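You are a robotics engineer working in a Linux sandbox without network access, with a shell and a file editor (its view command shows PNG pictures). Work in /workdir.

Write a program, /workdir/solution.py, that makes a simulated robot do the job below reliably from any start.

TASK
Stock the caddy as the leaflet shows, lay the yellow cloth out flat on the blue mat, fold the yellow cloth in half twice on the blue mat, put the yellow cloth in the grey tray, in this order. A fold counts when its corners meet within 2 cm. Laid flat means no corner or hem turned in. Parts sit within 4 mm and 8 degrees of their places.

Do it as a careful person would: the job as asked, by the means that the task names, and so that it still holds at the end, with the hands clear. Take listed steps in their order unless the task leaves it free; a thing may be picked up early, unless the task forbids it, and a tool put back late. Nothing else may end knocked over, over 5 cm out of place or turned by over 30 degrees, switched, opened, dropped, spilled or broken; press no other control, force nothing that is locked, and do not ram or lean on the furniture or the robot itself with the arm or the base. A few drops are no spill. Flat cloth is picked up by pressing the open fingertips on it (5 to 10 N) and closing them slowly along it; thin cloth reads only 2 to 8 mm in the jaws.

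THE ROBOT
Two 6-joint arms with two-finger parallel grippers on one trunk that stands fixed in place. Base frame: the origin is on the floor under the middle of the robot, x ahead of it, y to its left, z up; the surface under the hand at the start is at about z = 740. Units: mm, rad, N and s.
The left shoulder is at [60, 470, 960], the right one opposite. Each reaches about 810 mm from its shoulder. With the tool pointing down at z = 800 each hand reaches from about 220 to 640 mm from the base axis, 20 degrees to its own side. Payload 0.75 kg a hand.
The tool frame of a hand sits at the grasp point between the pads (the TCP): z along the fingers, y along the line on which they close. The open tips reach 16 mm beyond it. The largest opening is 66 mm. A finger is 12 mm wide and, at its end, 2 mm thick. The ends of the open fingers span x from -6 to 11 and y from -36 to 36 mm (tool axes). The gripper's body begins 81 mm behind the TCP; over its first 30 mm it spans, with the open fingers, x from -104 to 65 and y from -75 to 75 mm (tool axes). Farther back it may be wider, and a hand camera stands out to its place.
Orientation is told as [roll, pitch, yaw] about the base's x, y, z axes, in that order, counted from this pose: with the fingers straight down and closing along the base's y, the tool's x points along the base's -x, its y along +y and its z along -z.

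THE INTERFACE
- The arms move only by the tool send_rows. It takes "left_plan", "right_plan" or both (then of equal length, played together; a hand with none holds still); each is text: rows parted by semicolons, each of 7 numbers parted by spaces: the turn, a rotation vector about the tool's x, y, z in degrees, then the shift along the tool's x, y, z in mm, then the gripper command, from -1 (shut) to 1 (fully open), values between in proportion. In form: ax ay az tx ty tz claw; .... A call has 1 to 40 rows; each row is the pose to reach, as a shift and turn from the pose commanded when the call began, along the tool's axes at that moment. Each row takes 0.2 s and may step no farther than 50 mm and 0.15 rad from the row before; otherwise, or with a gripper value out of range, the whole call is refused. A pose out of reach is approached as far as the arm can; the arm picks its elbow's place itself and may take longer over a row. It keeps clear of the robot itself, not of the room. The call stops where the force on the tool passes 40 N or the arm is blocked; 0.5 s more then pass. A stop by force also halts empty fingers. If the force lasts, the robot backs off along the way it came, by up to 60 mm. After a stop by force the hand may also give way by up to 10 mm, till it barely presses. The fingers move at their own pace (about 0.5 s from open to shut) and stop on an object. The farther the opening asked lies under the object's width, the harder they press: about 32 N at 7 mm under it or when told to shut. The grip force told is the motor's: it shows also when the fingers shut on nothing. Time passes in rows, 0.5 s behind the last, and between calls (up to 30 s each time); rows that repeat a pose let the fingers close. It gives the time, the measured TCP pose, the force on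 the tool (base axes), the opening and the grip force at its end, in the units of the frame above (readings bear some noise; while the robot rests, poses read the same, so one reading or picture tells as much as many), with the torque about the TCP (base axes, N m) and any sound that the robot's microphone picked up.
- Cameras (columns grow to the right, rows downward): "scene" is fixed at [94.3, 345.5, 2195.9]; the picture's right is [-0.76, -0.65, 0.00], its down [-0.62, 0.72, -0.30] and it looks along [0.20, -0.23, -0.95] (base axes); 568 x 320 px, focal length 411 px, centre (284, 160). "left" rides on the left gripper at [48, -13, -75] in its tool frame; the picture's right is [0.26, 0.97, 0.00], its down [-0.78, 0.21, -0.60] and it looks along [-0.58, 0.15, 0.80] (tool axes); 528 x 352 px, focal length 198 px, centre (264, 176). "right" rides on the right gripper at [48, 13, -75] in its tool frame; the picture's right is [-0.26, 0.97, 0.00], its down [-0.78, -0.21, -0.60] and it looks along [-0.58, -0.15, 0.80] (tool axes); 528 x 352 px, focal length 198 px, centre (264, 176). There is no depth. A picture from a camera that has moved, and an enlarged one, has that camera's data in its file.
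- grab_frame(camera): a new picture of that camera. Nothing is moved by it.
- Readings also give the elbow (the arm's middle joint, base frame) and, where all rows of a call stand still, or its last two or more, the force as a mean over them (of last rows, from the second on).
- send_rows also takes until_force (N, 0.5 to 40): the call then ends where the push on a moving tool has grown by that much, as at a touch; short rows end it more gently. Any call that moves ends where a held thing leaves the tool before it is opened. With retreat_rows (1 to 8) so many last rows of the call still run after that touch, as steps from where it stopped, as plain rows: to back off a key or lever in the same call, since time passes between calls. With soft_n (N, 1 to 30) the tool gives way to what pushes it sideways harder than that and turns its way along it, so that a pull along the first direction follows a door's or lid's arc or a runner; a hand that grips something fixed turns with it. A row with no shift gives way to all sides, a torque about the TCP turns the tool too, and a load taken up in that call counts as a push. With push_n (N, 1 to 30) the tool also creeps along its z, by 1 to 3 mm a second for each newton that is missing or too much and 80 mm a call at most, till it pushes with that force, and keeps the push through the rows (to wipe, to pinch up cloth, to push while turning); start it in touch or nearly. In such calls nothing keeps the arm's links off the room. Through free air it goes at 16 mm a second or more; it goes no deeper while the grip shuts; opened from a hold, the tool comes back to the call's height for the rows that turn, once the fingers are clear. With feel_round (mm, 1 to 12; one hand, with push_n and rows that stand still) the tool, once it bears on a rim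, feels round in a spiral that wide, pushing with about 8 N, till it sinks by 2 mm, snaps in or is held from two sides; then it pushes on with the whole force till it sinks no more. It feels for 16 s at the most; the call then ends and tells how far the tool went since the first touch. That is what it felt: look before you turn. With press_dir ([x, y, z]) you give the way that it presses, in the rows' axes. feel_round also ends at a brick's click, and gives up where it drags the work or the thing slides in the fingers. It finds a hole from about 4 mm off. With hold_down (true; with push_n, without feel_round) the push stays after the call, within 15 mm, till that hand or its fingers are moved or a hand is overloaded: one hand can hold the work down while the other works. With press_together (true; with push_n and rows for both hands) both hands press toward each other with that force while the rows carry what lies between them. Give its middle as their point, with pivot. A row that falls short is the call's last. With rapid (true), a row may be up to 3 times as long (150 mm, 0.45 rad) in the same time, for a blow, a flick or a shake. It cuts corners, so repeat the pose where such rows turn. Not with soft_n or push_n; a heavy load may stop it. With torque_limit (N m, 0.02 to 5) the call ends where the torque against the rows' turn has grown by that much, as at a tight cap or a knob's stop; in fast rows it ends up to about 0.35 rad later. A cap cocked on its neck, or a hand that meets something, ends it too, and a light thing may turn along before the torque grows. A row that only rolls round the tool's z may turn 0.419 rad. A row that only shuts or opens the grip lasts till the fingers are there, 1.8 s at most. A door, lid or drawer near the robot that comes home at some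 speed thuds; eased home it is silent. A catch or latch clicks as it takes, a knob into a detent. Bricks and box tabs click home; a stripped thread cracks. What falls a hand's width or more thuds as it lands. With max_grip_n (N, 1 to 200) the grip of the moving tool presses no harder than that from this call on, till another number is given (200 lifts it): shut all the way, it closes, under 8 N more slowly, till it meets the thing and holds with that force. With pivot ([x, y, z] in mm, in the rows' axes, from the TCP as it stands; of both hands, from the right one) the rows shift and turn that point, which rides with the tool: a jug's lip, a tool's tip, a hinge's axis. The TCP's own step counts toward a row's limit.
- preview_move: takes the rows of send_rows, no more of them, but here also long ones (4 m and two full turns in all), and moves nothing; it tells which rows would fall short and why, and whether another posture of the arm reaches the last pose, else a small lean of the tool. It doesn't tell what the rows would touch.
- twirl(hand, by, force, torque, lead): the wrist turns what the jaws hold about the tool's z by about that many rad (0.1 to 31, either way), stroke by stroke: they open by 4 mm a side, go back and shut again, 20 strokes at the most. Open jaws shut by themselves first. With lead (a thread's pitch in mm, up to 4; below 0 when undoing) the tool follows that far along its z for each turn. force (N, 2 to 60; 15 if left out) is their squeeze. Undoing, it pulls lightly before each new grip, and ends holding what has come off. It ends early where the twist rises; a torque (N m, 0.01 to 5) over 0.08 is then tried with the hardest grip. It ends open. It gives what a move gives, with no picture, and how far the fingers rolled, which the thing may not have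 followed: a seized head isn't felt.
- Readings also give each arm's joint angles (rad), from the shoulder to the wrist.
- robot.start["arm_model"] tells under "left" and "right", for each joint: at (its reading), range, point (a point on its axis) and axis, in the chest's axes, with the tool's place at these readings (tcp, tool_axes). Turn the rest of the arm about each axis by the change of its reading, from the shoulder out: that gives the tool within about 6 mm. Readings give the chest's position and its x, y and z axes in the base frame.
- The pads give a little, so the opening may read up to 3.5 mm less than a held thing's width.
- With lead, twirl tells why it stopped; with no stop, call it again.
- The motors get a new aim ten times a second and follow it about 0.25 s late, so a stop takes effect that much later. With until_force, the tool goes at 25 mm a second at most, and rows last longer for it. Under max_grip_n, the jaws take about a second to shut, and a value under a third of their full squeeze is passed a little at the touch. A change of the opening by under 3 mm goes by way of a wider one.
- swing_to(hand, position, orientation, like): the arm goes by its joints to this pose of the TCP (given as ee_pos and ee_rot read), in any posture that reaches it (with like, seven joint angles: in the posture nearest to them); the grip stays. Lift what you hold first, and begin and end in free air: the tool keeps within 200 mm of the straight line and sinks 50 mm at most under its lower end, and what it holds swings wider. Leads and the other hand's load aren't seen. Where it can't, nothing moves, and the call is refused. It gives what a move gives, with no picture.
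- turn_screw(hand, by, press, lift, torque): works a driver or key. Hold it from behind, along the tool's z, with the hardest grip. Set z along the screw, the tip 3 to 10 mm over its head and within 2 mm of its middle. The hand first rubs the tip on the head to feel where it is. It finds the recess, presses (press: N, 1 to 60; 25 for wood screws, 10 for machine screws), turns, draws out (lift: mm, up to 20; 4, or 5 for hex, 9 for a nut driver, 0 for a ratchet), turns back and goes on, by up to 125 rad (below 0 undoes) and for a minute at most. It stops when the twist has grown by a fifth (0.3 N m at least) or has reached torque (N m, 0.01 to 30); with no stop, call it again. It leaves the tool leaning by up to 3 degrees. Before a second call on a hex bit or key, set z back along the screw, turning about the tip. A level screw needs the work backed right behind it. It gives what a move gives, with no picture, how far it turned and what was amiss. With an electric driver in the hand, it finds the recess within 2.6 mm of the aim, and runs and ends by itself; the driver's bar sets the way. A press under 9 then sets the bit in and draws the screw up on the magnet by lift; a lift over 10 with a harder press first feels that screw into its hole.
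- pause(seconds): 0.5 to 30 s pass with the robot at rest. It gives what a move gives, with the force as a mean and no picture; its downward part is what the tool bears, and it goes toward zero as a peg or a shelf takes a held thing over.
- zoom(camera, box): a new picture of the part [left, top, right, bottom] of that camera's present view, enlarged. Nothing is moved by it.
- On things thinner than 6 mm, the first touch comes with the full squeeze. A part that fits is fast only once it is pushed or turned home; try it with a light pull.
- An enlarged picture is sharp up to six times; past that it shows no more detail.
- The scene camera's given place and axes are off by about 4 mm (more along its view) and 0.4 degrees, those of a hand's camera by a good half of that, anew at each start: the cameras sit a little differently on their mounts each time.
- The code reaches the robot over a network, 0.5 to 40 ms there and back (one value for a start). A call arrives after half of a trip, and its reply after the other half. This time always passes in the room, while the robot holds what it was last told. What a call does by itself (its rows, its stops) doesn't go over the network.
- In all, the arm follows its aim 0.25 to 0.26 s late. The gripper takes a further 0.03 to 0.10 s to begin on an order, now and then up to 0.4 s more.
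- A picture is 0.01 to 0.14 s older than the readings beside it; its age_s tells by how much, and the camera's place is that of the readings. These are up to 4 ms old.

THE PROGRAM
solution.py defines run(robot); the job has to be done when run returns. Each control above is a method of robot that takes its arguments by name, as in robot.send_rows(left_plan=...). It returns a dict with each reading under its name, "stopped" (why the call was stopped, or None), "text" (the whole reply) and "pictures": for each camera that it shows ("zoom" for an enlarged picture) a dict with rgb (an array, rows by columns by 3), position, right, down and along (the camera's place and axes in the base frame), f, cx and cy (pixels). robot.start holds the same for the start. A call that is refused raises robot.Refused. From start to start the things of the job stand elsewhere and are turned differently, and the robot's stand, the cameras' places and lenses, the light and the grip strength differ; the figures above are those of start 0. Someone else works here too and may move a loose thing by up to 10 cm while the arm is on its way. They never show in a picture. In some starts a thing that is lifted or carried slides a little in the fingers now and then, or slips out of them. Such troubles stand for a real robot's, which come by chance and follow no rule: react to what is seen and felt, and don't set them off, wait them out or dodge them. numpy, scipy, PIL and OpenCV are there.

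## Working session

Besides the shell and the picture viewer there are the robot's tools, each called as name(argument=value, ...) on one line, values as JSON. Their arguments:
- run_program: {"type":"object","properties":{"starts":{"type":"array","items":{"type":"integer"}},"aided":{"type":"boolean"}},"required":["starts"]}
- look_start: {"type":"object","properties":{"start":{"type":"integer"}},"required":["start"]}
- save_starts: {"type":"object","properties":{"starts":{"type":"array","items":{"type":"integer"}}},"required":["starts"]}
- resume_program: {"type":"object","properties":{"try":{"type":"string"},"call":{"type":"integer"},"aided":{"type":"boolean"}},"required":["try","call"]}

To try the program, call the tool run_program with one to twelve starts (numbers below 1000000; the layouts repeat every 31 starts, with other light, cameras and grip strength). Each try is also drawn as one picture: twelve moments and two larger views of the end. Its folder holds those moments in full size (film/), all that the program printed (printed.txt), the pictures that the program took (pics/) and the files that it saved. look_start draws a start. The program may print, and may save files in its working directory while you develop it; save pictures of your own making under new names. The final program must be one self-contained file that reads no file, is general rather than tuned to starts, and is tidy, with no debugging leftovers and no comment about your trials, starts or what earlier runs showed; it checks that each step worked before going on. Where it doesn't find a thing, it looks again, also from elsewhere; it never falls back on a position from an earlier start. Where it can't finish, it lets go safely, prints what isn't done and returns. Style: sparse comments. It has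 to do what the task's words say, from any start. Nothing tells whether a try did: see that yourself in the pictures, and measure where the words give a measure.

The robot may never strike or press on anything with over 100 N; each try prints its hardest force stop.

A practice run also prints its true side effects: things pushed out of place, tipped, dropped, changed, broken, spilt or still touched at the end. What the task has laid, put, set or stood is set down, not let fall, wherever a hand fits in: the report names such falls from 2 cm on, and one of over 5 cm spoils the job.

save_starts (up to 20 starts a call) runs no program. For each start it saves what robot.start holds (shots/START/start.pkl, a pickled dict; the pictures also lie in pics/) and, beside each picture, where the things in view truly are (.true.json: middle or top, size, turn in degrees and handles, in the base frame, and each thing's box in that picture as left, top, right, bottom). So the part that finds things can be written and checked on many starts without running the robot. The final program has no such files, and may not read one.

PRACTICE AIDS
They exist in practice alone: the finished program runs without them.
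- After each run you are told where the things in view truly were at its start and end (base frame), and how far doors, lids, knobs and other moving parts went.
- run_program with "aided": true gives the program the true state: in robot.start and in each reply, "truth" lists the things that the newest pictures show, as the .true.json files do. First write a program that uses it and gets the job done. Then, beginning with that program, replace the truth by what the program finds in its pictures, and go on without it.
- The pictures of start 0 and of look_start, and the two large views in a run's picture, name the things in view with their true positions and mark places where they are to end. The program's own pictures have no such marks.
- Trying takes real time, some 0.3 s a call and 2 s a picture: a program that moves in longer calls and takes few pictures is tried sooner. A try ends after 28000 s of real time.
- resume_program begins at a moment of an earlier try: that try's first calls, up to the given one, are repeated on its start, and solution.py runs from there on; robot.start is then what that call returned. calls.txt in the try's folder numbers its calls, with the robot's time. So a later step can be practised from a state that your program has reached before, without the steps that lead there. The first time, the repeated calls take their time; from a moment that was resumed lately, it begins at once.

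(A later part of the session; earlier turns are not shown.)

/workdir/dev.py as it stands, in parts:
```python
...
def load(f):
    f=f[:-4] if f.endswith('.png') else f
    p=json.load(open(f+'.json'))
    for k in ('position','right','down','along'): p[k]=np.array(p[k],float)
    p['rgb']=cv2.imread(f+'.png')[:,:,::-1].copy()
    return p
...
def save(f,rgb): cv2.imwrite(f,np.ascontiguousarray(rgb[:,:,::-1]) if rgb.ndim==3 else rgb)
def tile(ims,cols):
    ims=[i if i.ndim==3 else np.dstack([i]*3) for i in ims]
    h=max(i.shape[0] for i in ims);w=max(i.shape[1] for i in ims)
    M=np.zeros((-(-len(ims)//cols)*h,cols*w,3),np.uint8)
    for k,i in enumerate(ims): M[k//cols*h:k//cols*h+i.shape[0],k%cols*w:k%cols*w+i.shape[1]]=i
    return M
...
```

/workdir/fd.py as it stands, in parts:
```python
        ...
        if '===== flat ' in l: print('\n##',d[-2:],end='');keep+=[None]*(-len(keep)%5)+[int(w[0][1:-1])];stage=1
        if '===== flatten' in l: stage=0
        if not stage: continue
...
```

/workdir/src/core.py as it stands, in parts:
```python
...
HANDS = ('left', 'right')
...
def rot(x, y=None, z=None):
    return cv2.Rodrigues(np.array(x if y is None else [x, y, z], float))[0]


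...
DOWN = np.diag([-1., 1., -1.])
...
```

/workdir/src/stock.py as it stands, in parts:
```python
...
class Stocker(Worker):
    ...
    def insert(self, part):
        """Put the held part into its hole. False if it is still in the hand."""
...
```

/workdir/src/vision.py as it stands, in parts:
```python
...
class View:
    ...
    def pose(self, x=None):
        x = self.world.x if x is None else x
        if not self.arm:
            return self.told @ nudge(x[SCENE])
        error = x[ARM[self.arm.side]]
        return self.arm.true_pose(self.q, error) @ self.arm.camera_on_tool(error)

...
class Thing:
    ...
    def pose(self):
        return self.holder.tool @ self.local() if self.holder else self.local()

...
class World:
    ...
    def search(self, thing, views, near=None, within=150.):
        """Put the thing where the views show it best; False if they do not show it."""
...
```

```bash
cd /workdir
python3 - <<'E'
import pickle
L=pickle.load(open('runs/079_start75/log.pkl','rb'))
for k in (230,311,len(L)-1):
    print([t for t in L[k]['reply'].get('truth',[]) if t['name']=='yellow cloth'])
E
cat dev.py lib.py dry.py t.py tops.py tt.sh cl.py | head -150; cat src/stock.py
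```

```text
[{'name': 'yellow cloth', 'centre': [509.0, -2.0, 752.0], 'corners': [[363.0, -15.0, 745.0], [562.0, -122.0, 761.0], [564.0, 174.0, 743.0], [553.0, 187.0, 745.0]], 'top_z': 793.0, 'own_corners': [[533.0, -101.0, 743.0], [363.0, -15.0, 745.0], [553.0, 187.0, 745.0], [465.0, -19.0, 770.0]], 'lies_open': 0.44}]
[{'name': 'yellow cloth', 'centre': [423.0, -51.0, 746.0], 'corners': [[280.0, 12.0, 744.0], [282.0, -116.0, 745.0], [558.0, -122.0, 743.0], [568.0, 20.0, 744.0]], 'top_z': 761.0, 'own_corners': [[558.0, -122.0, 743.0], [561.0, -110.0, 743.0], [293.0, -113.0, 748.0], [282.0, -116.0, 745.0]], 'lies_open': 0.49}]
[{'name': 'yellow cloth', 'centre': [340.0, -288.0, 749.0], 'corners': [[251.0, -239.0, 758.0], [280.0, -377.0, 745.0], [417.0, -342.0, 757.0], [419.0, -207.0, 758.0]], 'top_z': 769.0, 'own_corners': [[251.0, -267.0, 753.0], [324.0, -197.0, 745.0], [251.0, -239.0, 758.0], [255.0, -249.0, 752.0]], 'lies_open': 0.3}]
import json,cv2,numpy as np,pickle,glob,os
def load(f):
    f=f[:-4] if f.endswith('.png') else f
    p=json.load(open(f+'.json'))
    for k in ('position','right','down','along'): p[k]=np.array(p[k],float)
    p['rgb']=cv2.imread(f+'.png')[:,:,::-1].copy()
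    return p
def proj(p,X):
    d=np.array(X,float)-p['position']
    z=d@p['along']
    return np.stack([d@p['right']/z*p['f']+p['cx'],d@p['down']/z*p['f']+p['cy']],-1)
def rect(p,c,z,half,res,yaw=0):
    a=np.arange(-half,half,res)
    U,V=np.meshgrid(a,-a)
    cs,sn=np.cos(yaw),np.sin(yaw)
    X=np.stack([c[0]+cs*U-sn*V,c[1]+sn*U+cs*V,np.full_like(U,z)],-1)
    uv=proj(p,X).astype(np.float32)-.5
    return cv2.remap(p['rgb'],uv[...,0],uv[...,1],cv2.INTER_CUBIC)
def save(f,rgb): cv2.imwrite(f,np.ascontiguousarray(rgb[:,:,::-1]) if rgb.ndim==3 else rgb)
def tile(ims,cols):
    ims=[i if i.ndim==3 else np.dstack([i]*3) for i in ims]
    h=max(i.shape[0] for i in ims);w=max(i.shape[1] for i in ims)
    M=np.zeros((-(-len(ims)//cols)*h,cols*w,3),np.uint8)
    for k,i in enumerate(ims): M[k//cols*h:k//cols*h+i.shape[0],k%cols*w:k%cols*w+i.shape[1]]=i
    return M
def truth(i):
    T={}
    for c in ['scene','left','right']:
        for t in json.load(open(f'/workdir/shots/{i}/pics/000_{c}.true.json'))['things']: T[t['name']]=t
    return T
def runlog(run):
    L=pickle.load(open(run+'/log.pkl','rb'))
    fs=sorted([f for f in glob.glob(run+'/pics/*.png') if not os.path.basename(f).startswith('000_')],key=lambda f:int(os.path.basename(f).split('_')[0]))
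    ps=[l for l in L if l['call'] in('zoom','grab_frame') and 'refused' not in l['reply']]
    for l,f in zip(ps[::-1],fs[::-1]): l['file']=f

    return L
from dev import *
for _f in ('core','vision','job','stock','cloth','fold','logger'):
    if os.path.exists(f'/workdir/src/{_f}.py'): exec(compile(open(f'/workdir/src/{_f}.py').read(),f'/workdir/src/{_f}.py','exec'))
np.set_printoptions(precision=2,suppress=True,linewidth=200)
class Fake:
    Refused=Exception
    def __init__(s,start): s.start=start
PAL={0:(255,0,255),BENCH:(60,120,90),MAT:(60,70,150),DARK:(40,40,40),PALE:(220,220,220),RED:(255,0,0),BLUE:(0,160,255),YELLOW:(255,230,0),BROWN:(150,80,20),GREEN:(0,255,0),OTHER:(255,150,150)}
def paint(c):
    o=np.zeros(c.shape+(3,),np.uint8)
    for k,v in PAL.items(): o[c==k]=v
    return o
def u8(v): return np.clip(v.rgb,0,255).astype(np.uint8)
class Replay:
    """hands back a run's replies whatever is asked"""
    class Refused(Exception): pass
    def __init__(s,run):
        s.L=runlog(run);s.k=0
        if os.path.exists(run+'/start.pkl'):
            s.start=pickle.load(open(run+'/start.pkl','rb'))
            s.start['pictures']={c:load(f'{run}/pics/000_{c}') for c in('scene','left','right')}
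        else: s.start=pickle.load(open(f"/workdir/shots/{run.split('start')[-1]}/start.pkl",'rb'))
    def __getattr__(s,n):
        def f(**k):
            if s.k>=len(s.L): raise StopIteration
            l=s.L[s.k];s.k+=1
            assert (l['call'] in('zoom','grab_frame'))==(n in('zoom','grab_frame')),(s.k,l['call'],n)
            a=dict(l['reply'])
            if 'refused' in a: raise s.Refused(a['refused'])
            if 'file' in l: p=load(l['file']);a['pictures']={'zoom':p,l['args']['camera']:p}
            return a
        return f
def overlay(v,w):
    im=u8(v).copy()
    if hasattr(w,'debug'):
        for (x,y),g in zip(*w.debug): cv2.circle(im,(int(x*16),int(y*16)),14,(0,255,0) if g else (255,0,255),-1,cv2.LINE_AA,4)
    return im
# dry run: a kinematic robot that shows stored pictures
from hv import *
class Dry:
    Refused=Exception
    def __init__(s,b): s.b=b;s.start=b.robot.start;s.t=0
    def send_rows(s,**k):
        r=dict(stopped=None,text='',time_s=s.t)
        for h,a in s.b.arms.items():
            T,g=a.read,a.gap
            if h+'_plan' in k:
                v=np.array(k[h+'_plan'].split(';')[-1].split(),float);q=a.joints(a.aim@pose(v[3:6],rot(np.radians(v[:3]))));T=a.forward(q-a.lead(q,a.way));g=max(2,(v[6]+1)*33)
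            r.update({h+'_ee_pos':T[:3,3],h+'_ee_rot':Rotation.from_matrix(T[:3,:3]@DOWN).as_euler('xyz'),h+'_finger_gap':g,h+'_contact_force':[0,0,0]})
        return r
    def grab_frame(s,camera,box=None):
        if camera=='scene': p=s.pic
        else:
            a=s.b.arms[camera];C=a.read@a.mount;p=dict(s.start['pictures'][camera],position=C[:3,3],right=C[:3,0],down=C[:3,1],along=C[:3,2]);p['rgb']=0*p['rgb']
        return dict(pictures={camera:p,'zoom':p})
    zoom=grab_frame
import lib
def dry(run,call,base=None):
    b,w=world_of(base or run);L=runlog('runs/'+run);b.take([l['reply'] for l in L[:call] if 'left_ee_pos' in l['reply']][-1])
    for a in b.arms.values(): a.aim=a.read;a.goal=a.tool
    b.robot=Dry(b);b.robot.pic=load(L[call-1]['file']);lib.show=lambda *a:0;lib.state=lambda *a:0
    return b,w
if __name__=='__main__':
    for run,call in (('031_start10',241),('031_start13',212),('031_start5',261),('031_start12',254)):
        b,w=dry(run,call);f=Folder(b,w);NOTES.clear()
        def stop(a): Folder.put_down(f,a);raise StopIteration
        f.put_down=stop
        try: f.flatten()
        except StopIteration: pass
        print('\n'.join(n for n in NOTES if 'press' not in n and 'shut' not in n and 'room [60, 60]' not in n and 'unmoved' not in n))
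from dry import *
exec(open('src/exp20.py').read());PAR.update(BASE);Folder.unmoved=lambda *a:True
for run,call,fn,a in (('042_start45',5,'first_fold',[0]),('042_start45',26,'second_fold',[0]),('074_start45',52,'into_tray',[np.array([1,0])]),*[('032_start%d'%s,c,'flatten',[]) for s,c in ((36,210),(44,292))]):
    b,w=dry(run,call,'032_start45' if '45' in run else None);f=Folder(b,w);NOTES.clear();PAR.update(rounds=1,slope=.25)
    s=f.see()
    try: getattr(f,fn)(s,*a)
    except Failed: pass
    print('---',run,fn,*[n[:130] for n in NOTES if any(k in n for k in('plan','corners','flaw'))],sep='\n')
from dev import *
import sys
rows=[[cv2.resize(cv2.imread(f)[30:-30,30:-30,::-1],(int(sys.argv[1]),)*2,interpolation=cv2.INTER_AREA) for f in sorted(glob.glob(r+'/top_*.png'))] for r in sys.argv[2:]]
n=min(max(map(len,rows)),1900//int(sys.argv[1]));ims=[]
for r in rows: ims+=r+[np.zeros((9,9,3),np.uint8)]*(-len(r)%n)
save('v/a.png',tile(ims,n))
#!/bin/bash
# tt.sh runs... : short notes + tops only
cd /workdir
for r in "$@"; do grep -v -e '^\[5\] cloth' -e real -e lies -e steer -e press -e unmoved -e 'seen' -e '^\[3\] site' runs/$r*/notes.txt; done
python3 - "$@" <<'P'
from dev import *
import sys
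rows=[]
for r in sys.argv[1:]:
    ims=[]
    for f in sorted(glob.glob('runs/'+r+'*/top_*.png')):
        if f.endswith('005.png'): continue
        t=cv2.imread(f)[:,:,::-1]
        m=(t[...,0].astype(int)-t[...,2]>90);y,x=[int(np.clip(np.median(c),h,len(t)-h)) for c,h in zip(np.nonzero(m),(155,155))]
        ims.append(cv2.resize(t[y-155:y+155,x-155:x+155],(310,310),interpolation=cv2.INTER_AREA));cv2.putText(ims[-1],r+':'+f[-7:-4],(3,16),0,.5,(255,255,255),1)
    rows+=ims+[np.zeros((9,9,3),np.uint8)]*(-len(ims)%3)
save('v/a.png',tile(rows,6))
P
# cl.py cols size runs : close-ups kept with keep(close=tag)
from dev import *
import sys
ims=[];S=int(sys.argv[2])
for d in sorted(sum([glob.glob('runs/'+a+'*') for a in sys.argv[3:]],[])):
    L=runlog(d)
    for i,l in enumerate(L):
        if 'close' in l.get('extra',{}):
            p=load(l['file'])['rgb'];p=cv2.resize(p,(S,int(S*p.shape[0]/p.shape[1])),interpolation=cv2.INTER_AREA);t=l['extra']['close']
            cv2.putText(p,d[-2:]+':%d '%(i+1)+(t if isinstance(t,str) else ''),(3,16),0,.5,(255,0,0),2);ims.append(p)
save('v/a.png',tile(ims,int(sys.argv[1])))


# ---------------------------------------------------------------- stocking the caddy

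class Slipped(Exception):
    pass


class Stocker(Worker):
    SPINS = np.radians(np.arange(-165, 166, 15))

    def __init__(self, body, world):
        super().__init__(body, world)
        self.arm, self.caddy = body.left, world.caddy

    def best(self, options, gap, ignore):
        """Of these (tool pose, pose to come from, cost), the one within reach that leaves the hand most room."""
        arm, chosen, merit = self.arm, None, -np.inf
        for T, before, cost in sorted(options, key=lambda o: o[2]):
            if 15 - cost > merit and arm.reaches(T) and arm.reaches(before):
                cost += 12 * max(0, .7 - arm.joints(T)[4])
                room = min(self.room(arm, blend(T, before, t), gap, ignore) for t in (0, .5, 1))
                room = min(room, 15, np.vstack(arm.shape(T, gap, 0))[:, 2].min() - TABLE)
                if room > 1 and room - cost > merit:
                    chosen, merit = T, room - cost
        note('best', ignore[0].name, merit)
        return chosen

    def grasp_for(self, part, gap, back, *ignore):
        p = apply(part.pose, part.grip_at * UP)
        poses = [(leaning(p, self.arm.bearing(p) + spin, lean), 2 * abs(spin) + 9 * abs(lean))
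                 for spin in self.SPINS for lean in np.arange(-.9, 1.25, .1) if lean * np.cos(spin) > -.35]
        return self.best([(T, drawn_back(T, back), cost) for T, cost in poses], gap, [part, *ignore])

    def clear_way_to(self, part, gap, back):
        nearer = [p for p in self.world.parts if not p.stocked and norm(p.xy - part.xy) < 230
                  and norm(p.xy - self.arm.shoulder[:2]) < norm(part.xy - self.arm.shoulder[:2])]
        if not nearer:
            raise Failed('the hand cannot get at the %s' % part.name)
        other = min(nearer, key=lambda p: (self.grasp_for(part, gap, back, p) is None, norm(p.xy - part.xy)))
        if self.pick(other):
            self.stand_aside(other, part.xy)

    def holds(self, part):
        return abs(self.arm.gap - 2 * part.radius + 1.5) < 6

    def pick(self, part):
        """Take the standing part. False if it was not where it had been seen, or not caught."""
        arm, body, world = self.arm, self.body, self.world
        gap, back = min(OPEN, 2 * part.radius + 22), part.height - part.grip_at + TIP + 18
        T = self.grasp_for(part, gap, back)
        if T is None:
            self.clear_way_to(part, gap, back)
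            return False
        self.travel(arm, drawn_back(T, back), opening=OPEN)
        self.refresh([world.look(arm.side), self.overview()])
        if norm(part.xy - T[:2, 3]) > 12:
            return False
        world.loosen(part.slot, [3, 3, 0, 0, 0, 0])
        if not world.fit(world.zoom(arm.side, apply(part.pose, part.hull(10))), part, .4):
            self.seek(part)
            return False
        T = pose(apply(part.pose, part.grip_at * UP), T[:3, :3])
        body.move(arm, drawn_back(T, back - 14), opening=gap, speed=70)
        for z in (12, 0):
            body.correct(arm)
            body.move(arm, drawn_back(T, z), speed=90)
            note('down', arm.tool[:3, 3] - arm.goal[:3, 3], arm.force)
            if arm.tool[2, 3] - T[2, 3] > z + 9:
                body.move(arm, drawn_back(T, back))
                return False
        body.jaws([arm], 2 * part.radius + 5)
        body.jaws([arm], max(0, 2 * part.radius - 14))
        note('closed', arm.gap)
        if not self.holds(part):
            body.jaws([arm], gap)
            body.move(arm, drawn_back(T, back))
            return False
        world.put(part, inv(arm.tool) @ part.pose, [1.5, 1.5, 1, .03, .03, 1e-4], arm)
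        body.move(arm, shifted(T, 25 * UP), speed=70, rest=1)
        self.check_hold(part)
        return True

    def check_hold(self, part):
        """See how the part lies in the fingers; how far its foot has moved there since the last look."""
        world, before = self.world, part.local()
        if not self.holds(part):
            raise Slipped
        view = world.zoom(self.arm.side, apply(part.pose, part.hull(14)[:24]))
        for spread in (1, 5):
            world.loosen(part.slot, spread * np.array([1, 1, 1.5, .02, .02, 0]))
            if world.fit(view, part, .55 if spread == 1 else .4):
                break
        note('hold', (inv(before) @ part.local())[:3, 3], np.degrees(rotvec((inv(before) @ part.local())[:3, :3])), self.arm.gap)
        return norm(part.local()[:3, 3] - before[:3, 3])

    def standing_at(self, part, foot, like):
        """The tool pose nearest to `like` that holds the part upright with its foot there."""
        axis = (like @ part.local())[:3, 2]
        R = rot(unit(np.cross(axis, UP)) * np.arccos(np.clip(axis[2], -1, 1))) @ like[:3, :3]
        return pose(foot - R @ part.local()[:3, 3], R)

    def release_for(self, part, foot):
        arm = self.arm
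        turn = arm.bearing(foot) - heading(arm.tool[:, 1]) + np.pi / 2
        poses = [(self.standing_at(part, foot, pose(R=rot(0, 0, turn + spin)) @ arm.tool), 2 * abs(spin))
                 for spin in self.SPINS]
        return self.best([(T, shifted(T, 55 * UP), cost) for T, cost in poses], min(OPEN, 2 * part.radius + 10), [part])

    def let_go(self, part):
        arm, body = self.arm, self.body
        self.world.put(part, pose(part.pose[:3, 3]))
        body.jaws([arm], min(OPEN, 2 * part.radius + 10))
        body.move(arm, shifted(arm.goal, (part.pose[2, 3] + part.height + 18 - tips(arm.goal)[2]) * UP), speed=90)
        body.jaws([arm], OPEN)

    def stand_aside(self, part, away_from=(0, 0)):
        """Set the part down on a free spot within easy reach, to take it anew."""
        arm, world = self.arm, self.world
        spots = [np.array([x, y]) for x in range(290, 600, 30) for y in range(0, 580, 30)
                 if norm(np.subtract((x, y), away_from)) > 240]
        for xy in sorted(spots, key=lambda s: norm(s - part.xy)):
            foot = at(xy, world.ground(xy))
            if 300 < norm(xy - arm.shoulder[:2]) < 540 and world.clearance(foot + part.hull()) > 45 \
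                    and len({world.ground(xy + d[:2] * (part.radius + 6)) for d in ring(8)}) == 1:
                T = self.release_for(part, foot)
                if T is not None:
                    self.travel(arm, shifted(T, 25 * UP), speed=170)
                    self.check_hold(part)
                    self.body.move(arm, self.standing_at(part, foot + 9 * UP, T), speed=50)
                    self.body.correct(arm)
                    self.body.move(arm, self.standing_at(part, foot - 2 * UP, T), speed=30)
                    return self.let_go(part)
        raise Failed('there is no room to set the %s down' % part.name)

    def sight_caddy(self, part):
        """Measure the caddy from the hand. False if it had to be looked for."""
        world, caddy = self.world, self.caddy
        view = world.look(self.arm.side)
        world.loosen(caddy.slot, [2, 2, .3, .002, .002, .015])
        found = world.fit(view, caddy, .5) is not False
        if not found and not self.locate(caddy, [view, self.overview()], caddy.xy):
            self.seek(caddy)
        self.refresh([view], part)
        return found

    def insert(self, part):
        """Put the held part into its hole. False if it is still in the hand."""
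        arm, body, caddy = self.arm, self.body, self.caddy
        depth = caddy.height - caddy.FLOOR
        T = self.release_for(part, caddy.seat(part))
        if T is None or T[2, 2] > -.85:
            self.stand_aside(part)
            return True

        def lower(height, aside=(0, 0), **options):
            body.move(arm, *(self.standing_at(part, caddy.seat(part) + at(d, height), T)
                             for d in np.reshape(aside, (-1, 2))), **options)
            if not self.holds(part):
                raise Slipped
            note('lower', height, part.pose[:3, 3] - caddy.seat(part), np.degrees(part.pose[:2, 2]), arm.force, arm.way)
            return part.pose[:3, 3] - caddy.seat(part)

        self.travel(arm, shifted(T, (depth + 60) * UP), speed=170)
        self.check_hold(part)
        if not self.sight_caddy(part):
            return False
        lower(depth + 18, speed=90, rest=1)
        body.correct(arm)
        self.check_hold(part)
        if not self.sight_caddy(part):
            return False
        for height, share in ((11, .8), (7, .6), (3.5, .5)):
            lower(depth + height, speed=30)
            body.correct(arm, share=share)
        miss = lower(depth - 7, speed=25)
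        for reach in (1.2, 2.5):
            if miss[2] > depth - 3.5:
                miss = lower(depth - 7, np.vstack([ring(8)[:, :2] * reach, (0, 0)]), speed=30)
        if miss[2] > depth - 3.5:
            lower(depth + 25, speed=60)
            return False
        miss = lower(-2, speed=45)
        if miss[2] > 2:
            miss = lower(-4, np.vstack([ring(6)[:, :2] * 1.2, (0, 0)]), speed=30)
        self.let_go(part)
        return True

    def sits(self, part):
        """Whether the hand camera shows the part down in its hole."""
        world, caddy = self.world, self.caddy
        self.sight_caddy(part)
        if norm(part.xy - caddy.seat(part)[:2]) > 15:
            return False
        world.put(part, pose(caddy.seat(part)), [.5, .5, 6, .02, .02, 1e-4])
        view = world.zoom(self.arm.side, apply(part.pose, part.hull(12)))
        fitted = world.fit(view, part, .35)
        note('sits', part.pose[:3, 3] - caddy.seat(part))
        return fitted and norm(part.pose[:3, 3] - caddy.seat(part)) < 4

    def stock(self, part):
        for _ in range(10):
            try:
                if (part.holder or self.pick(part)) and self.insert(part) and self.sits(part):
                    part.stocked = True
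                    return
            except Slipped:
                note('SLIPPED', self.body.reply['text'][:300])
                self.world.put(part, None)
                self.body.jaws([self.arm], OPEN)
                self.seek(part)
        raise Failed('the %s did not go into the caddy' % part.name)
```

```bash
cd /workdir && for r in runs/079_start7[2-9] runs/079_start81 runs/079_start94; do echo $r; grep -E 'DO|flaw|===== fl|MISSED' $r/notes.txt | sed -E 's/ over.*//; s/^\[[0-9]+\] //; s/\. / /g; s/\.\]/]/g; s/ +/ /g; s/flaw ([0-9-]+)\.[0-9]+ \[[^]]*\]/r\1/; s/DO //; s/===== flat 3d.*/FLAT/; s/===== flatten/\n  >/' | tr '\n' ' ' | cut -c1-900; echo; done
```

```text
runs/079_start72
===== flux remover can 68.00 ===== flux bottle 138.00    > 215.60 18 r195 [11 34 22 34] tip r167 [ 0 1 34 34] chord r138 [78 12 23 78] MISSED [0.0, 1.7] r138 [80 5 14 80] hem r14 [2 8 6 3] hem r-1 [7 1 6 0] FLAT    > 500.90 18 r162 [ 1 25 47 48] hem r137 [26 55 15 55] chord r140 [13 8 15 49] MISSED [2.0, 0.0] r137 [17 19 15 52] hem r129 [26 10 6 51] MISSED [3.1, 0.0] r129 [ 2 40 21 40] tip r138 [65 6 9 65] tip r130 [31 16 52 36] chord r122 [24 38 1 27] hem 

runs/079_start73
===== flux remover can 95.00 ===== flux bottle 167.80    > 249.30 34 r197 [17 32 19 58] tip r184 [ 8 38 7 38] chord r138 [74 10 74 74] chord r139 [68 68 68 68] hem r18 [2 3 6 9] hem r1 [3 6 6 2] FLAT    > 548.10 18 r199 [ 5 4 18 3] tip r229 [17 15 18 13] tip r160 [53 20 53 53] tip r154 [37 38 32 54] chord r89 [45 17 4 7] hem r4 [11 4 1 2] stroke r6 [5 4 1 2] FLAT 

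runs/079_start74
===== flux remover can 69.90 ===== flux bottle 198.20    > 269.20 18 r186 [52 12 12 1] tip r158 [ 7 53 53 53] chord r138 [80 80 80 80] chord r138 [60 2 20 60] hem r-0 [22 4 15 0] stroke r-0 [12 3 6 1] hem r1 [18 4 6 5] stroke r-0 [19 4 6 4] hem r-2 [19 6 18 1] stroke r-1 [9 7 6 3] FLAT    > 742.80 34 r197 [15 2 38 1] tip r141 [ 0 7 27 5] chord r125 [57 3 1 13] hem r0 [14 5 15 7] stroke r2 [12 5 13 7] hem r0 [15 6 13 7] stroke r1 [13 5 8 2] hem r1 [20 4 8 3] stroke r0 [15 5 7 4] hem r3 [13 6 12 4] stroke r4 [11 5 9 5] FLAT 

runs/079_start75
===== flux remover can 67.00 ===== flux bottle 136.80    > 211.20 18 r198 [30 21 6 37] tip r181 [33 9 48 33] chord r139 [57 57 6 57] hem r25 [1 5 3 6] hem r16 [ 0 10 3 5] hem r3 [5 7 3 4] stroke r0 [5 4 3 5] FLAT    > 519.60 18 r179 [ 6 36 6 8] tip r138 [19 9 56 56] chord r140 [61 61 61 61] hem r10 [ 3 15 3 8] hem r0 [5 8 2 9] stroke r-0 [5 4 2 4] FLAT 

runs/079_start76
===== flux remover can 64.90 ===== flux bottle 141.10    > 218.30 18 r195 [57 35 7 32] tip r165 [ 2 1 35 35] chord r114 [76 13 76 1] hem r42 [ 0 13 8 1] hem r68 [ 1 5 10 2] chord r138 [91 91 9 91] tip r121 [53 1 18 18] tip r138 [67 67 67 67] hem r61 [ 6 4 31 22] hem 

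runs/079_start77
===== flux remover can 64.70 ===== flux bottle 145.40    > 244.70 18 r212 [45 8 27 32] tip r186 [19 5 31 31] chord r138 [63 63 63 63] MISSED [0.0, 1.8] r138 [68 68 34 68] chord r138 [71 71 71 71] hem r16 [7 5 8 8] hem r19 [0 4 6 7] hem r19 [4 8 4 5] hem r18 [6 3 5 5] hem 

runs/079_start78
===== flux remover can 72.20 ===== flux bottle 148.70    > 229.60 34 r193 [35 14 6 54] tip r143 [65 24 17 1] chord r138 [76 76 4 76] chord r138 [77 77 6 77] hem r49 [ 2 10 2 6] hem r73 [ 2 9 10 12] MISSED [0.0, 1.5] r52 [ 2 26 0 25] hem r21 [ 8 24 2 7] hem r16 [ 4 16 5 3] hem 

runs/079_start79
===== flux remover can 66.90 ===== flux bottle 150.60    > 241.70 34 r201 [17 8 41 23] tip r139 [63 63 63 7] chord r138 [69 69 69 69] MISSED [2.2, 0.0] r138 [69 69 69 69] chord r138 [74 74 74 74] hem r53 [ 2 125 4 6] hem r16 [ 6 28 6 4] hem r6 [ 4 25 1 2] stroke r3 [ 4 29 1 2] hem r6 [ 1 26 3 4] stroke r6 [ 1 23 4 4] hem 

runs/079_start81
===== flux remover can 69.70 ===== flux bottle 148.10    > 228.00 18 r199 [43 17 4 6] tip r148 [51 51 51 0] chord r138 [79 79 79 6] hem r10 [3 7 5 1] hem PUT DOWN [('left', 2.0), ('right', 2.0)] r102 [3 5 7 4] hem r66 [ 0 16 7 6] hem r38 [ 2 11 11 7] hem r18 [5 2 3 4] hem r11 [1 2 6 2] FLAT    > 644.00 34 r162 [ 4 35 9 2] chord r128 [62 8 1 1] hem r113 [56 4 5 3] hem r40 [12 7 12 1] hem r29 [ 3 21 3 3] hem r56 [ 4 11 15 3] hem r1 [4 2 3 0] FLAT PUT DOWN [('left', 3.2), ('right', 2.0)] 

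runs/079_start94
===== flux remover can 111.50 ===== flux bottle 185.80    > 260.40 18 r190 [11 19 4 49] tip r148 [32 56 56 56] hem r114 [32 40 62 1] MISSED [0.0, 3.8] r138 [19 59 59 1] chord r138 [55 25 55 55] hem r92 [15 10 9 1] hem r58 [10 12 2 1] hem r2 [7 2 5 2] stroke r2 [4 2 5 2] FLAT    > 620.10 18 r206 [ 6 21 20 12] tip r158 [39 39 2 19] hem r53 [1 8 2 6] hem r10 [1 6 3 6] hem r4 [4 7 4 8] stroke r4 [4 3 4 5] FLAT 
```

```bash
cd /workdir && cat > rk.py <<'E'
# rk.py lo hi size cols runs : pictures of the cloth where rucks in range (contrast stretched)
from dev import *
import sys,re
lo,hi,S,cols=float(sys.argv[1]),float(sys.argv[2]),int(sys.argv[3]),int(sys.argv[4]);ims=[]
for r in sorted(sum([glob.glob('runs/'+a+'*') for a in sys.argv[5:]],[])):
    tops=sorted(glob.glob(r+'/top_*.png'))
    for l in open(r+'/notes.txt'):
        m=re.match(r'\[(\d+)\] flaw ([-\d.]+)',l)
        if m and lo<float(m[2])<hi:
            f=[t for t in tops if int(t.split('top_')[1][:-4])<=int(m[1])][-1];t=cv2.imread(f)[:,:,::-1]
            k=(t[...,0].astype(int)-t[...,2]>90);y,x=[int(np.clip(np.median(c),165,len(t)-165)) for c in np.nonzero(k)]
            g=t[...,:2].mean(-1);g=np.clip(150+(g/np.median(g[k])-1)*600,30,255);t=np.where(k[...,None],np.dstack([g,g,.5*g]),t//2).astype(np.uint8)
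            t=cv2.resize(t[y-165:y+165,x-165:x+165],(S,S),interpolation=cv2.INTER_AREA);cv2.putText(t,r.split('start')[1]+':'+m[1]+' r'+m[2][:-3],(3,14),0,.5,(255,255,255),1);ims.append(t)
save('v/a.png',tile(ims,cols))
E
python3 rk.py 8 60 250 7 079
```

```text
(no output)
```

View /workdir/v/a.png

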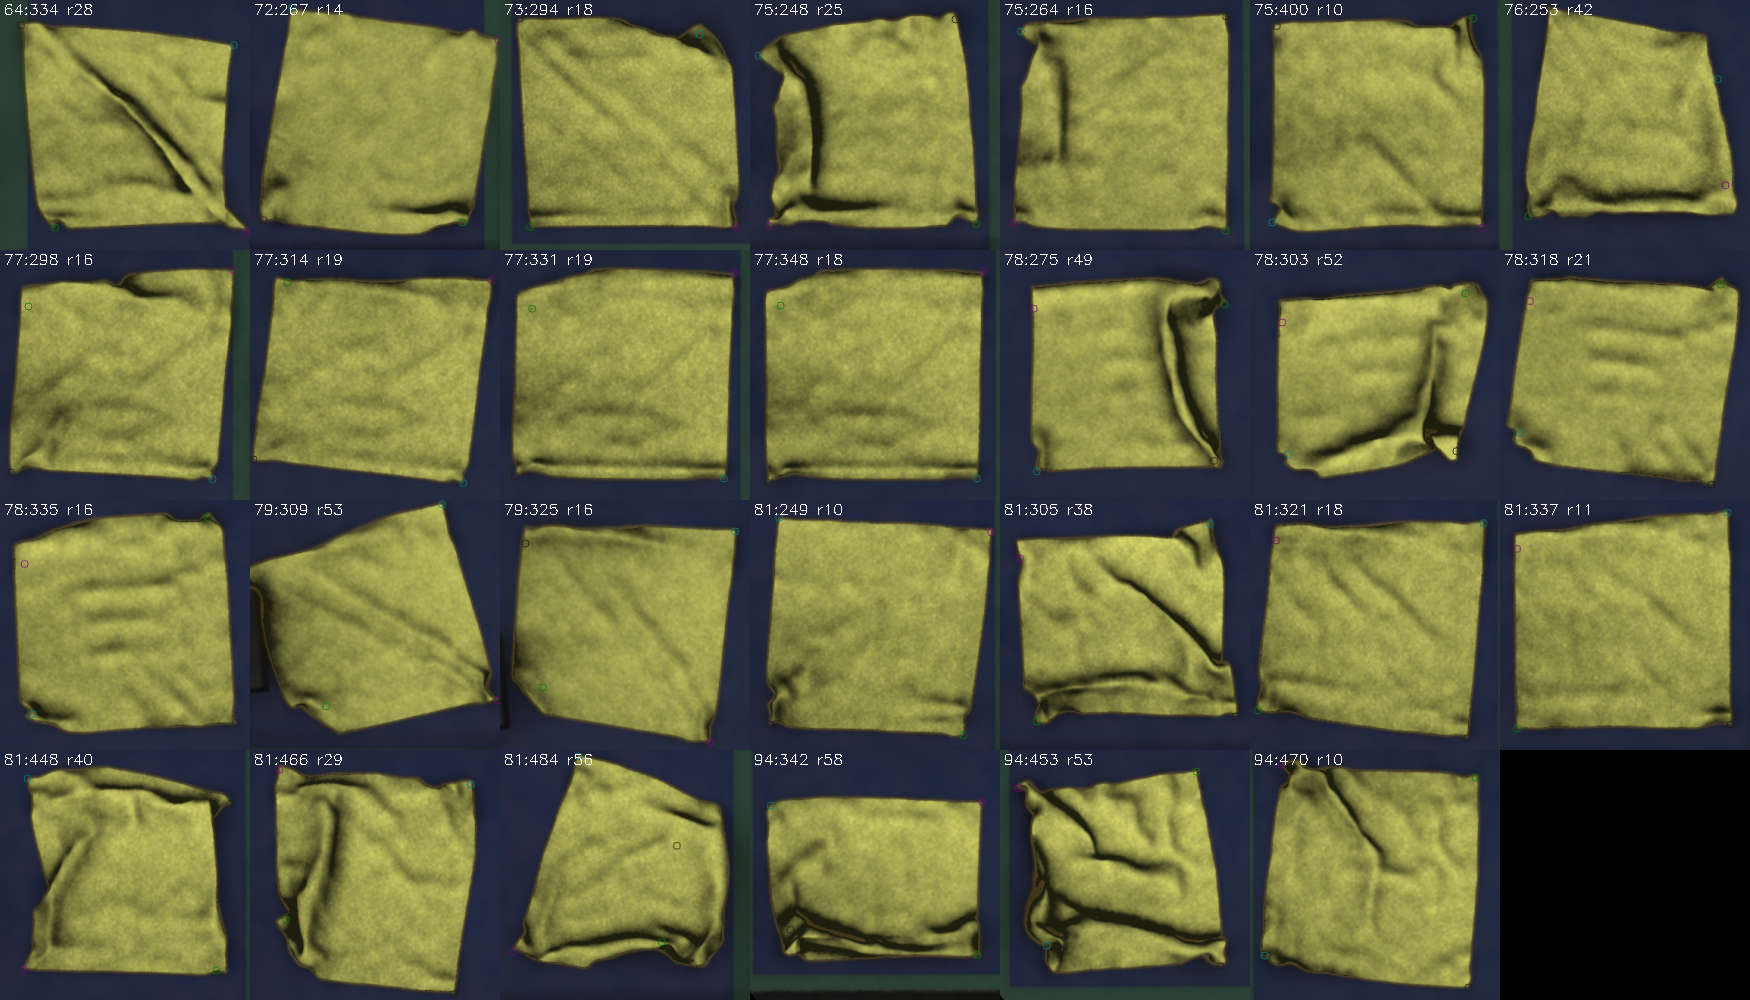

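```bash
cd /workdir && grep -l SLIPPED runs/*/notes.txt | head; grep -h -B2 'PUT DOWN' runs/07[69]*/notes.txt | grep -v steer | cut -c1-260 | head -20; grep -h STOPPED runs/07[69]*/notes.txt | sed -E 's/[0-9.]+/N/g' | cut -c1-120 | sort | uniq -c; grep -h '\] in ' runs/07[469]*/notes.txt; grep -h GONE runs/07[69]*/notes.txt | sort | uniq -c
```

```text
left_contact_force: [1.8, -1.2, -1.6]
left_wrist_torque: [-0.11,
[258] PUT DOWN [('left', 2.0), ('right', 2.0)]
--
left_contact_force: [0.0, -3.0, -3.1]
left_wrist_torque: [-0.14,
[539] PUT DOWN [('left', 3.2), ('right', 2.0)]
      3 [N] STOPPED None
      2 [N] STOPPED None time_s: N
      5 [N] STOPPED stopped in row N (left hand): the force on the tool passed its limit at N N (the readings are from after the
[368] in -12.02 [ -1.44 -16.04]
[391] in -25.75 [-1.29 -8.79]
[369] in -8.19 [ -0.34 -17.09]
[542] in 61.74 [-1.82 -9.87]
[523] in -4.89 [-25.81  14.44]
[748] in -21.21 [-6.31 -0.41]
[496] in 0.72 [-15.42  -2.95]
[559] in 54.65 [-2.96 26.23]
[568] in -21.01 [ 2.57 -3.13]
      2 [103] GONE solder tube
      2 [130] GONE solder tube
      2 [139] GONE solder tube
      1 [22] GONE lacquer bottle
      4 [22] GONE solder tube
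      4 [49] GONE solder tube
      4 [76] GONE solder tube
      2 [85] GONE solder tube
```

```bash
cd /workdir && grep -c 'GONE solder' runs/079*/notes.txt | grep -v ':0'; python3 - <<'E'
import pickle,glob,re
for r in sorted(glob.glob('runs/07[69]*')):
    L=pickle.load(open(r+'/log.pkl','rb'))
    for i,l in enumerate(L):
        t=l['reply'].get('text','')
        if 'out of reach' in t or (l['reply'].get('stopped') and 'left the tool' not in l['reply']['stopped']):
            x=[s for s in t.split('\n') if 'reach' in s or 'stopped' in s]
            print(r[5:],i+1,x[0][:230],l['reply']['left_ee_pos'],l['reply']['right_ee_pos'])
E
```

```text
runs/079_start64/notes.txt:5
076_start62 232 stopped in row 4 (left hand): the force on the tool passed its limit at 40 N (the readings are from after the stop); the commanded pose is now the measured one [372.1, 54.8, 758.2] [506.7, -170.3, 758.7]
076_start62 298 right hand out of reach, approached as far as the arm can: row 1 (row 1: the arm would meet the robot's body; short by 12.0 mm and 0.035 rad) [257.6, 142.0, 758.8] [254.8, -84.5, 761.8]
076_start65 279 left hand out of reach, approached as far as the arm can: row 1 (row 1: the arm would meet the robot's body; short by 20.0 mm and 0.035 rad) [254.3, 98.8, 758.9] [258.4, -149.3, 758.5]
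076_start68 336 right hand out of reach, approached as far as the arm can: row 1 (row 1: the arm would meet the robot's body; short by 5.0 mm and 0.017 rad) [258.0, 103.7, 762.0] [262.4, -150.7, 757.3]
076_start68 360 stopped in row 2 (left hand): the force on the tool passed its limit at 44 N (the readings are from after the stop); the commanded pose is now the measured one [263.3, 14.4, 764.6] [262.7, -76.3, 757.0]
079_start64 399 stopped in row 14 (right hand): the arm was blocked (arm near the robot's body); the commanded pose is now the measured one [333.2, 472.7, 985.9] [232.3, -168.3, 824.5]
079_start64 520 right hand out of reach, approached as far as the arm can: row 13 (row 13: the arm would meet the robot's body; short by 12.0 mm and 0.0 rad) [333.0, 472.1, 986.3] [208.2, -177.2, 851.9]
079_start64 528 right hand out of reach, approached as far as the arm can: row 13 (row 13: the arm would meet the robot's body; short by 10.0 mm and 0.0 rad) [333.5, 472.9, 989.0] [206.3, -173.0, 854.2]
079_start73 239 stopped in row 3 (left hand): the force on the tool passed its limit at 40 N (the readings are from after the stop); the commanded pose is now the measured one [396.7, 99.7, 758.3] [523.4, -173.4, 758.5]
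079_start73 492 left hand out of reach, approached as far as the arm can: row 2 (row 2: the arm would meet the other arm; short by 24.0 mm and 0.035 rad) [339.3, 16.1, 761.2] [351.9, -77.1, 767.5]
079_start74 562 stopped in row 5 (left hand): the force on the tool passed its limit at 40 N (the readings are from after the stop); the commanded pose is now the measured one [311.8, 24.4, 761.8] [312.0, -197.1, 758.3]
079_start77 7 left hand out of reach, approached as far as the arm can: row 13 (row 13: joint 5 at its end (1 is at the shoulder); short by 8.0 mm and 0.052 rad) [328.2, 147.7, 1136.5] [328.6, -634.8, 1030.8]
079_start81 255 right hand out of reach, approached as far as the arm can: row 2 (row 2: the arm would meet the robot's body; short by 7.0 mm and 0.017 rad) [529.6, -14.4, 764.3] [308.8, 5.3, 757.2]
079_start81 258 right hand out of reach, approached as far as the arm can: row 13 (row 13: joint 6 at its end (1 is at the shoulder); short by 4.0 mm and 0.017 rad) [511.9, 32.4, 1011.1] [348.5, -123.4, 1020.4]
079_start81 362 right hand out of reach, approached as far as the arm can: row 14 (row 14: the arm would meet the robot's body; short by 14.0 mm and 0.0 rad) [325.6, 472.6, 985.6] [245.5, -229.5, 834.3]
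079_start81 454 left hand out of reach, approached as far as the arm can: row 2 (row 2: the arm would meet the robot's body; short by 6.0 mm and 0.017 rad) [327.0, -20.8, 761.4] [510.1, -13.6, 760.8]
079_start81 526 stopped in row 13 (right hand): the arm was blocked (arm near the robot's body); the commanded pose is now the measured one [326.4, 472.6, 986.0] [233.1, -204.9, 825.4]
079_start81 535 left hand out of reach, approached as far as the arm can: row 2 (row 2: the arm would meet the robot's body; short by 7.0 mm and 0.017 rad) [263.2, -14.7, 764.2] [274.8, -111.3, 757.6]
079_start81 539 right hand out of reach, approached as far as the arm can: row 8 (row 8: the arm would meet the other arm; short by 6.0 mm and 0.0 rad) [251.7, -10.3, 944.6] [256.4, -106.9, 935.6]
079_start94 372 stopped in row 4 (left hand): the force on the tool passed its limit at 42 N (the readings are from after the stop); the commanded pose is now the measured one [306.3, 108.6, 761.8] [305.8, -141.0, 760.0]
```

```bash
cd /workdir && cat > /tmp/a.py <<'E'
import sys;sys.path.insert(0,'/workdir')
from lib import *
def P(r,h): return pose(r[h+'_ee_pos'],Rotation.from_euler('xyz',r[h+'_ee_rot']).as_matrix()@DOWN)
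for run,call in (('076_start62',298),('076_start65',279),('079_start73',492),('079_start77',7),('079_start81',255),('079_start81',362),('079_start81',454),('079_start73',239),('079_start81',526)):
    L=pickle.load(open('runs/'+run+'/log.pkl','rb'));aim={};out=[]
    for i,l in enumerate(L):
        r=l['reply'];a=l['args']
        if l['call']=='swing_to': aim[a['hand']]=pose(a['position'],Rotation.from_euler('xyz',a['orientation']).as_matrix()@DOWN)
        if l['call']=='send_rows':
            slip=re.search(r'row (\d+).*left the tool',r['stopped'] or '')
            for h in HANDS:
                if h+'_plan' in a:
                    v=np.array(a[h+'_plan'].split(';')[-1].split(),float);aim[h]=aim[h]@pose(v[3:6],rot(np.radians(v[:3])))
                    if r['stopped'] or 'out of reach' in r['text']: aim[h]=P(r,h)
            if len(aim)==2 and min(r['left_ee_pos'][2],r['right_ee_pos'][2])>900: out.append((i+1,[(aim[h][:3,3]-P(r,h)[:3,3]).round().astype(int).tolist() for h in HANDS]))
    print(run,call,[s for s in L[call-1]['reply']['text'].split('\n') if 'reach' in s or 'stopped' in s or 'command' in s][-1][-70:]);print('   ',[o for o in out if o[0]<call][-1:],[o for o in out if o[0]>call][:9:4])
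E
python3 /tmp/a.py
```

```text
076_start62 298 : the arm would meet the robot's body; short by 12.0 mm and 0.035 rad)
    [(289, [[3, 1, 7], [3, 1, 6]])] [(301, [[-4, -3, 20], [0, 1, 9]]), (319, [[-1, 2, 7], [-1, -2, 6]]), (336, [[1, -1, 0], [2, 0, -5]])]
076_start65 279 : the arm would meet the robot's body; short by 20.0 mm and 0.035 rad)
    [(270, [[5, 1, 4], [5, 0, 5]])] [(282, [[-3, -8, 5], [-5, 1, 21]]), (300, [[6, -3, -2], [5, 1, -4]]), (316, [[1, 0, 10], [2, 1, -3]])]
079_start73 492 w 2: the arm would meet the other arm; short by 24.0 mm and 0.035 rad)
    [(478, [[1, -1, 7], [3, 2, 3]])] [(494, [[0, -3, 4], [3, -4, -3]])]
079_start77 7 nt 5 at its end (1 is at the shoulder); short by 8.0 mm and 0.052 rad)
    [(5, [[1, 0, 6], [4, -2, 5]])] [(9, [[3, -3, -9], [4, -2, 4]]), (17, [[4, -2, -2], [3, -1, 4]]), (71, [[7, -1, 1], [3, -1, 5]])]
079_start81 255 2: the arm would meet the robot's body; short by 7.0 mm and 0.017 rad)
    [(248, [[4, 1, 10], [4, 0, 9]])] [(258, [[0, 0, 0], [0, 0, 0]]), (275, [[-1, 2, 13], [1, 0, 9]]), (279, [[7, 9, 12], [3, -6, 5]])]
079_start81 362 arm near the robot's body); the commanded pose is now the measured one
    [(360, [[4, 2, 6], [2, 1, 3]])] [(375, [[-1, 2, 6], [1, 1, -2]]), (401, [[2, -2, -1], [0, -3, 1]]), (405, [[-1, 3, 14], [3, -1, -5]])]
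079_start81 454 2: the arm would meet the robot's body; short by 6.0 mm and 0.017 rad)
    [(447, [[6, 3, 10], [3, -2, 4]])] [(458, [[4, 1, -5], [0, -2, 5]]), (465, [[1, 0, 4], [3, -1, 2]]), (482, [[2, 1, 5], [4, 0, 8]])]
079_start73 239 s are from after the stop); the commanded pose is now the measured one
    [(231, [[4, 2, 7], [4, -1, 8]])] [(242, [[3, -4, -3], [-2, 0, 5]]), (246, [[2, 1, 2], [1, -4, 5]]), (250, [[-2, -1, 3], [1, -3, 1]])]
079_start81 526 arm near the robot's body); the commanded pose is now the measured one
    [(524, [[3, 2, 5], [3, -1, 12]])] [(539, [[0, 0, 0], [0, 0, 0]])]
```

```bash
cd /workdir && sed -i "s/if len(aim)==2 and min(r\['left_ee_pos'\]\[2\],r\['right_ee_pos'\]\[2\])>900:/if len(aim)==2 and r['left_ee_pos'][1]>400 and r['right_ee_pos'][1]<-400 and r['left_ee_pos'][2]>960 and r['right_ee_pos'][2]>960 and 'right_plan' in a and 'left_plan' in a:/; s/if o\[0\]<call\]\[-1:\]/if o[0]<call][-2:]/; s/\[:9:4\]/[:2]/" /tmp/a.py && python3 /tmp/a.py | grep '^  '
```

```text
    [(269, [[1, -1, 0], [2, 1, 0]]), (289, [[3, 1, 7], [3, 1, 6]])] [(307, [[3, -3, 13], [2, -1, 9]]), (325, [[2, 0, 10], [2, -1, 9]])]
    [(250, [[1, 0, 7], [1, 0, 9]]), (270, [[5, 1, 4], [5, 0, 5]])] [(287, [[3, -1, 7], [2, 0, 11]]), (305, [[2, 0, 9], [4, -1, 8]])]
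    [(477, [[-2, 3, 1], [2, 0, 3]]), (478, [[1, -1, 7], [3, 2, 3]])] [(507, [[5, -2, 7], [1, -1, 7]]), (522, [[1, -3, 1], [0, -2, 9]])]
    [] [(209, [[4, 0, 1], [2, -2, 4]]), (223, [[6, 0, 1], [3, -1, 14]])]
    [(231, [[3, -2, 8], [3, 1, 9]]), (248, [[4, 1, 10], [4, 0, 9]])] [(262, [[2, 1, -10], [2, 1, 7]]), (263, [[3, 2, -9], [2, 1, 6]])]
    [(336, [[3, 2, 7], [3, -1, 6]]), (360, [[4, 2, 6], [2, 1, 3]])] [(388, [[6, 3, 10], [2, -4, 3]]), (411, [[5, 0, 8], [1, -3, -2]])]
    [(428, [[5, 0, 9], [1, -2, -2]]), (447, [[6, 3, 10], [3, -2, 4]])] [(464, [[2, 1, 3], [3, -1, 1]]), (465, [[1, 0, 4], [3, -1, 2]])]
    [(216, [[0, 1, 4], [0, -1, 2]]), (231, [[4, 2, 7], [4, -1, 8]])] [(254, [[3, 1, 10], [3, 0, 10]]), (274, [[2, 0, 11], [2, 0, 11]])]
    [(523, [[3, 2, 7], [2, 0, 10]]), (524, [[3, 2, 5], [3, -1, 12]])] [(543, [[2, 2, -1], [4, 2, 6]]), (558, [[-1, -1, 3], [3, -4, 8]])]
```

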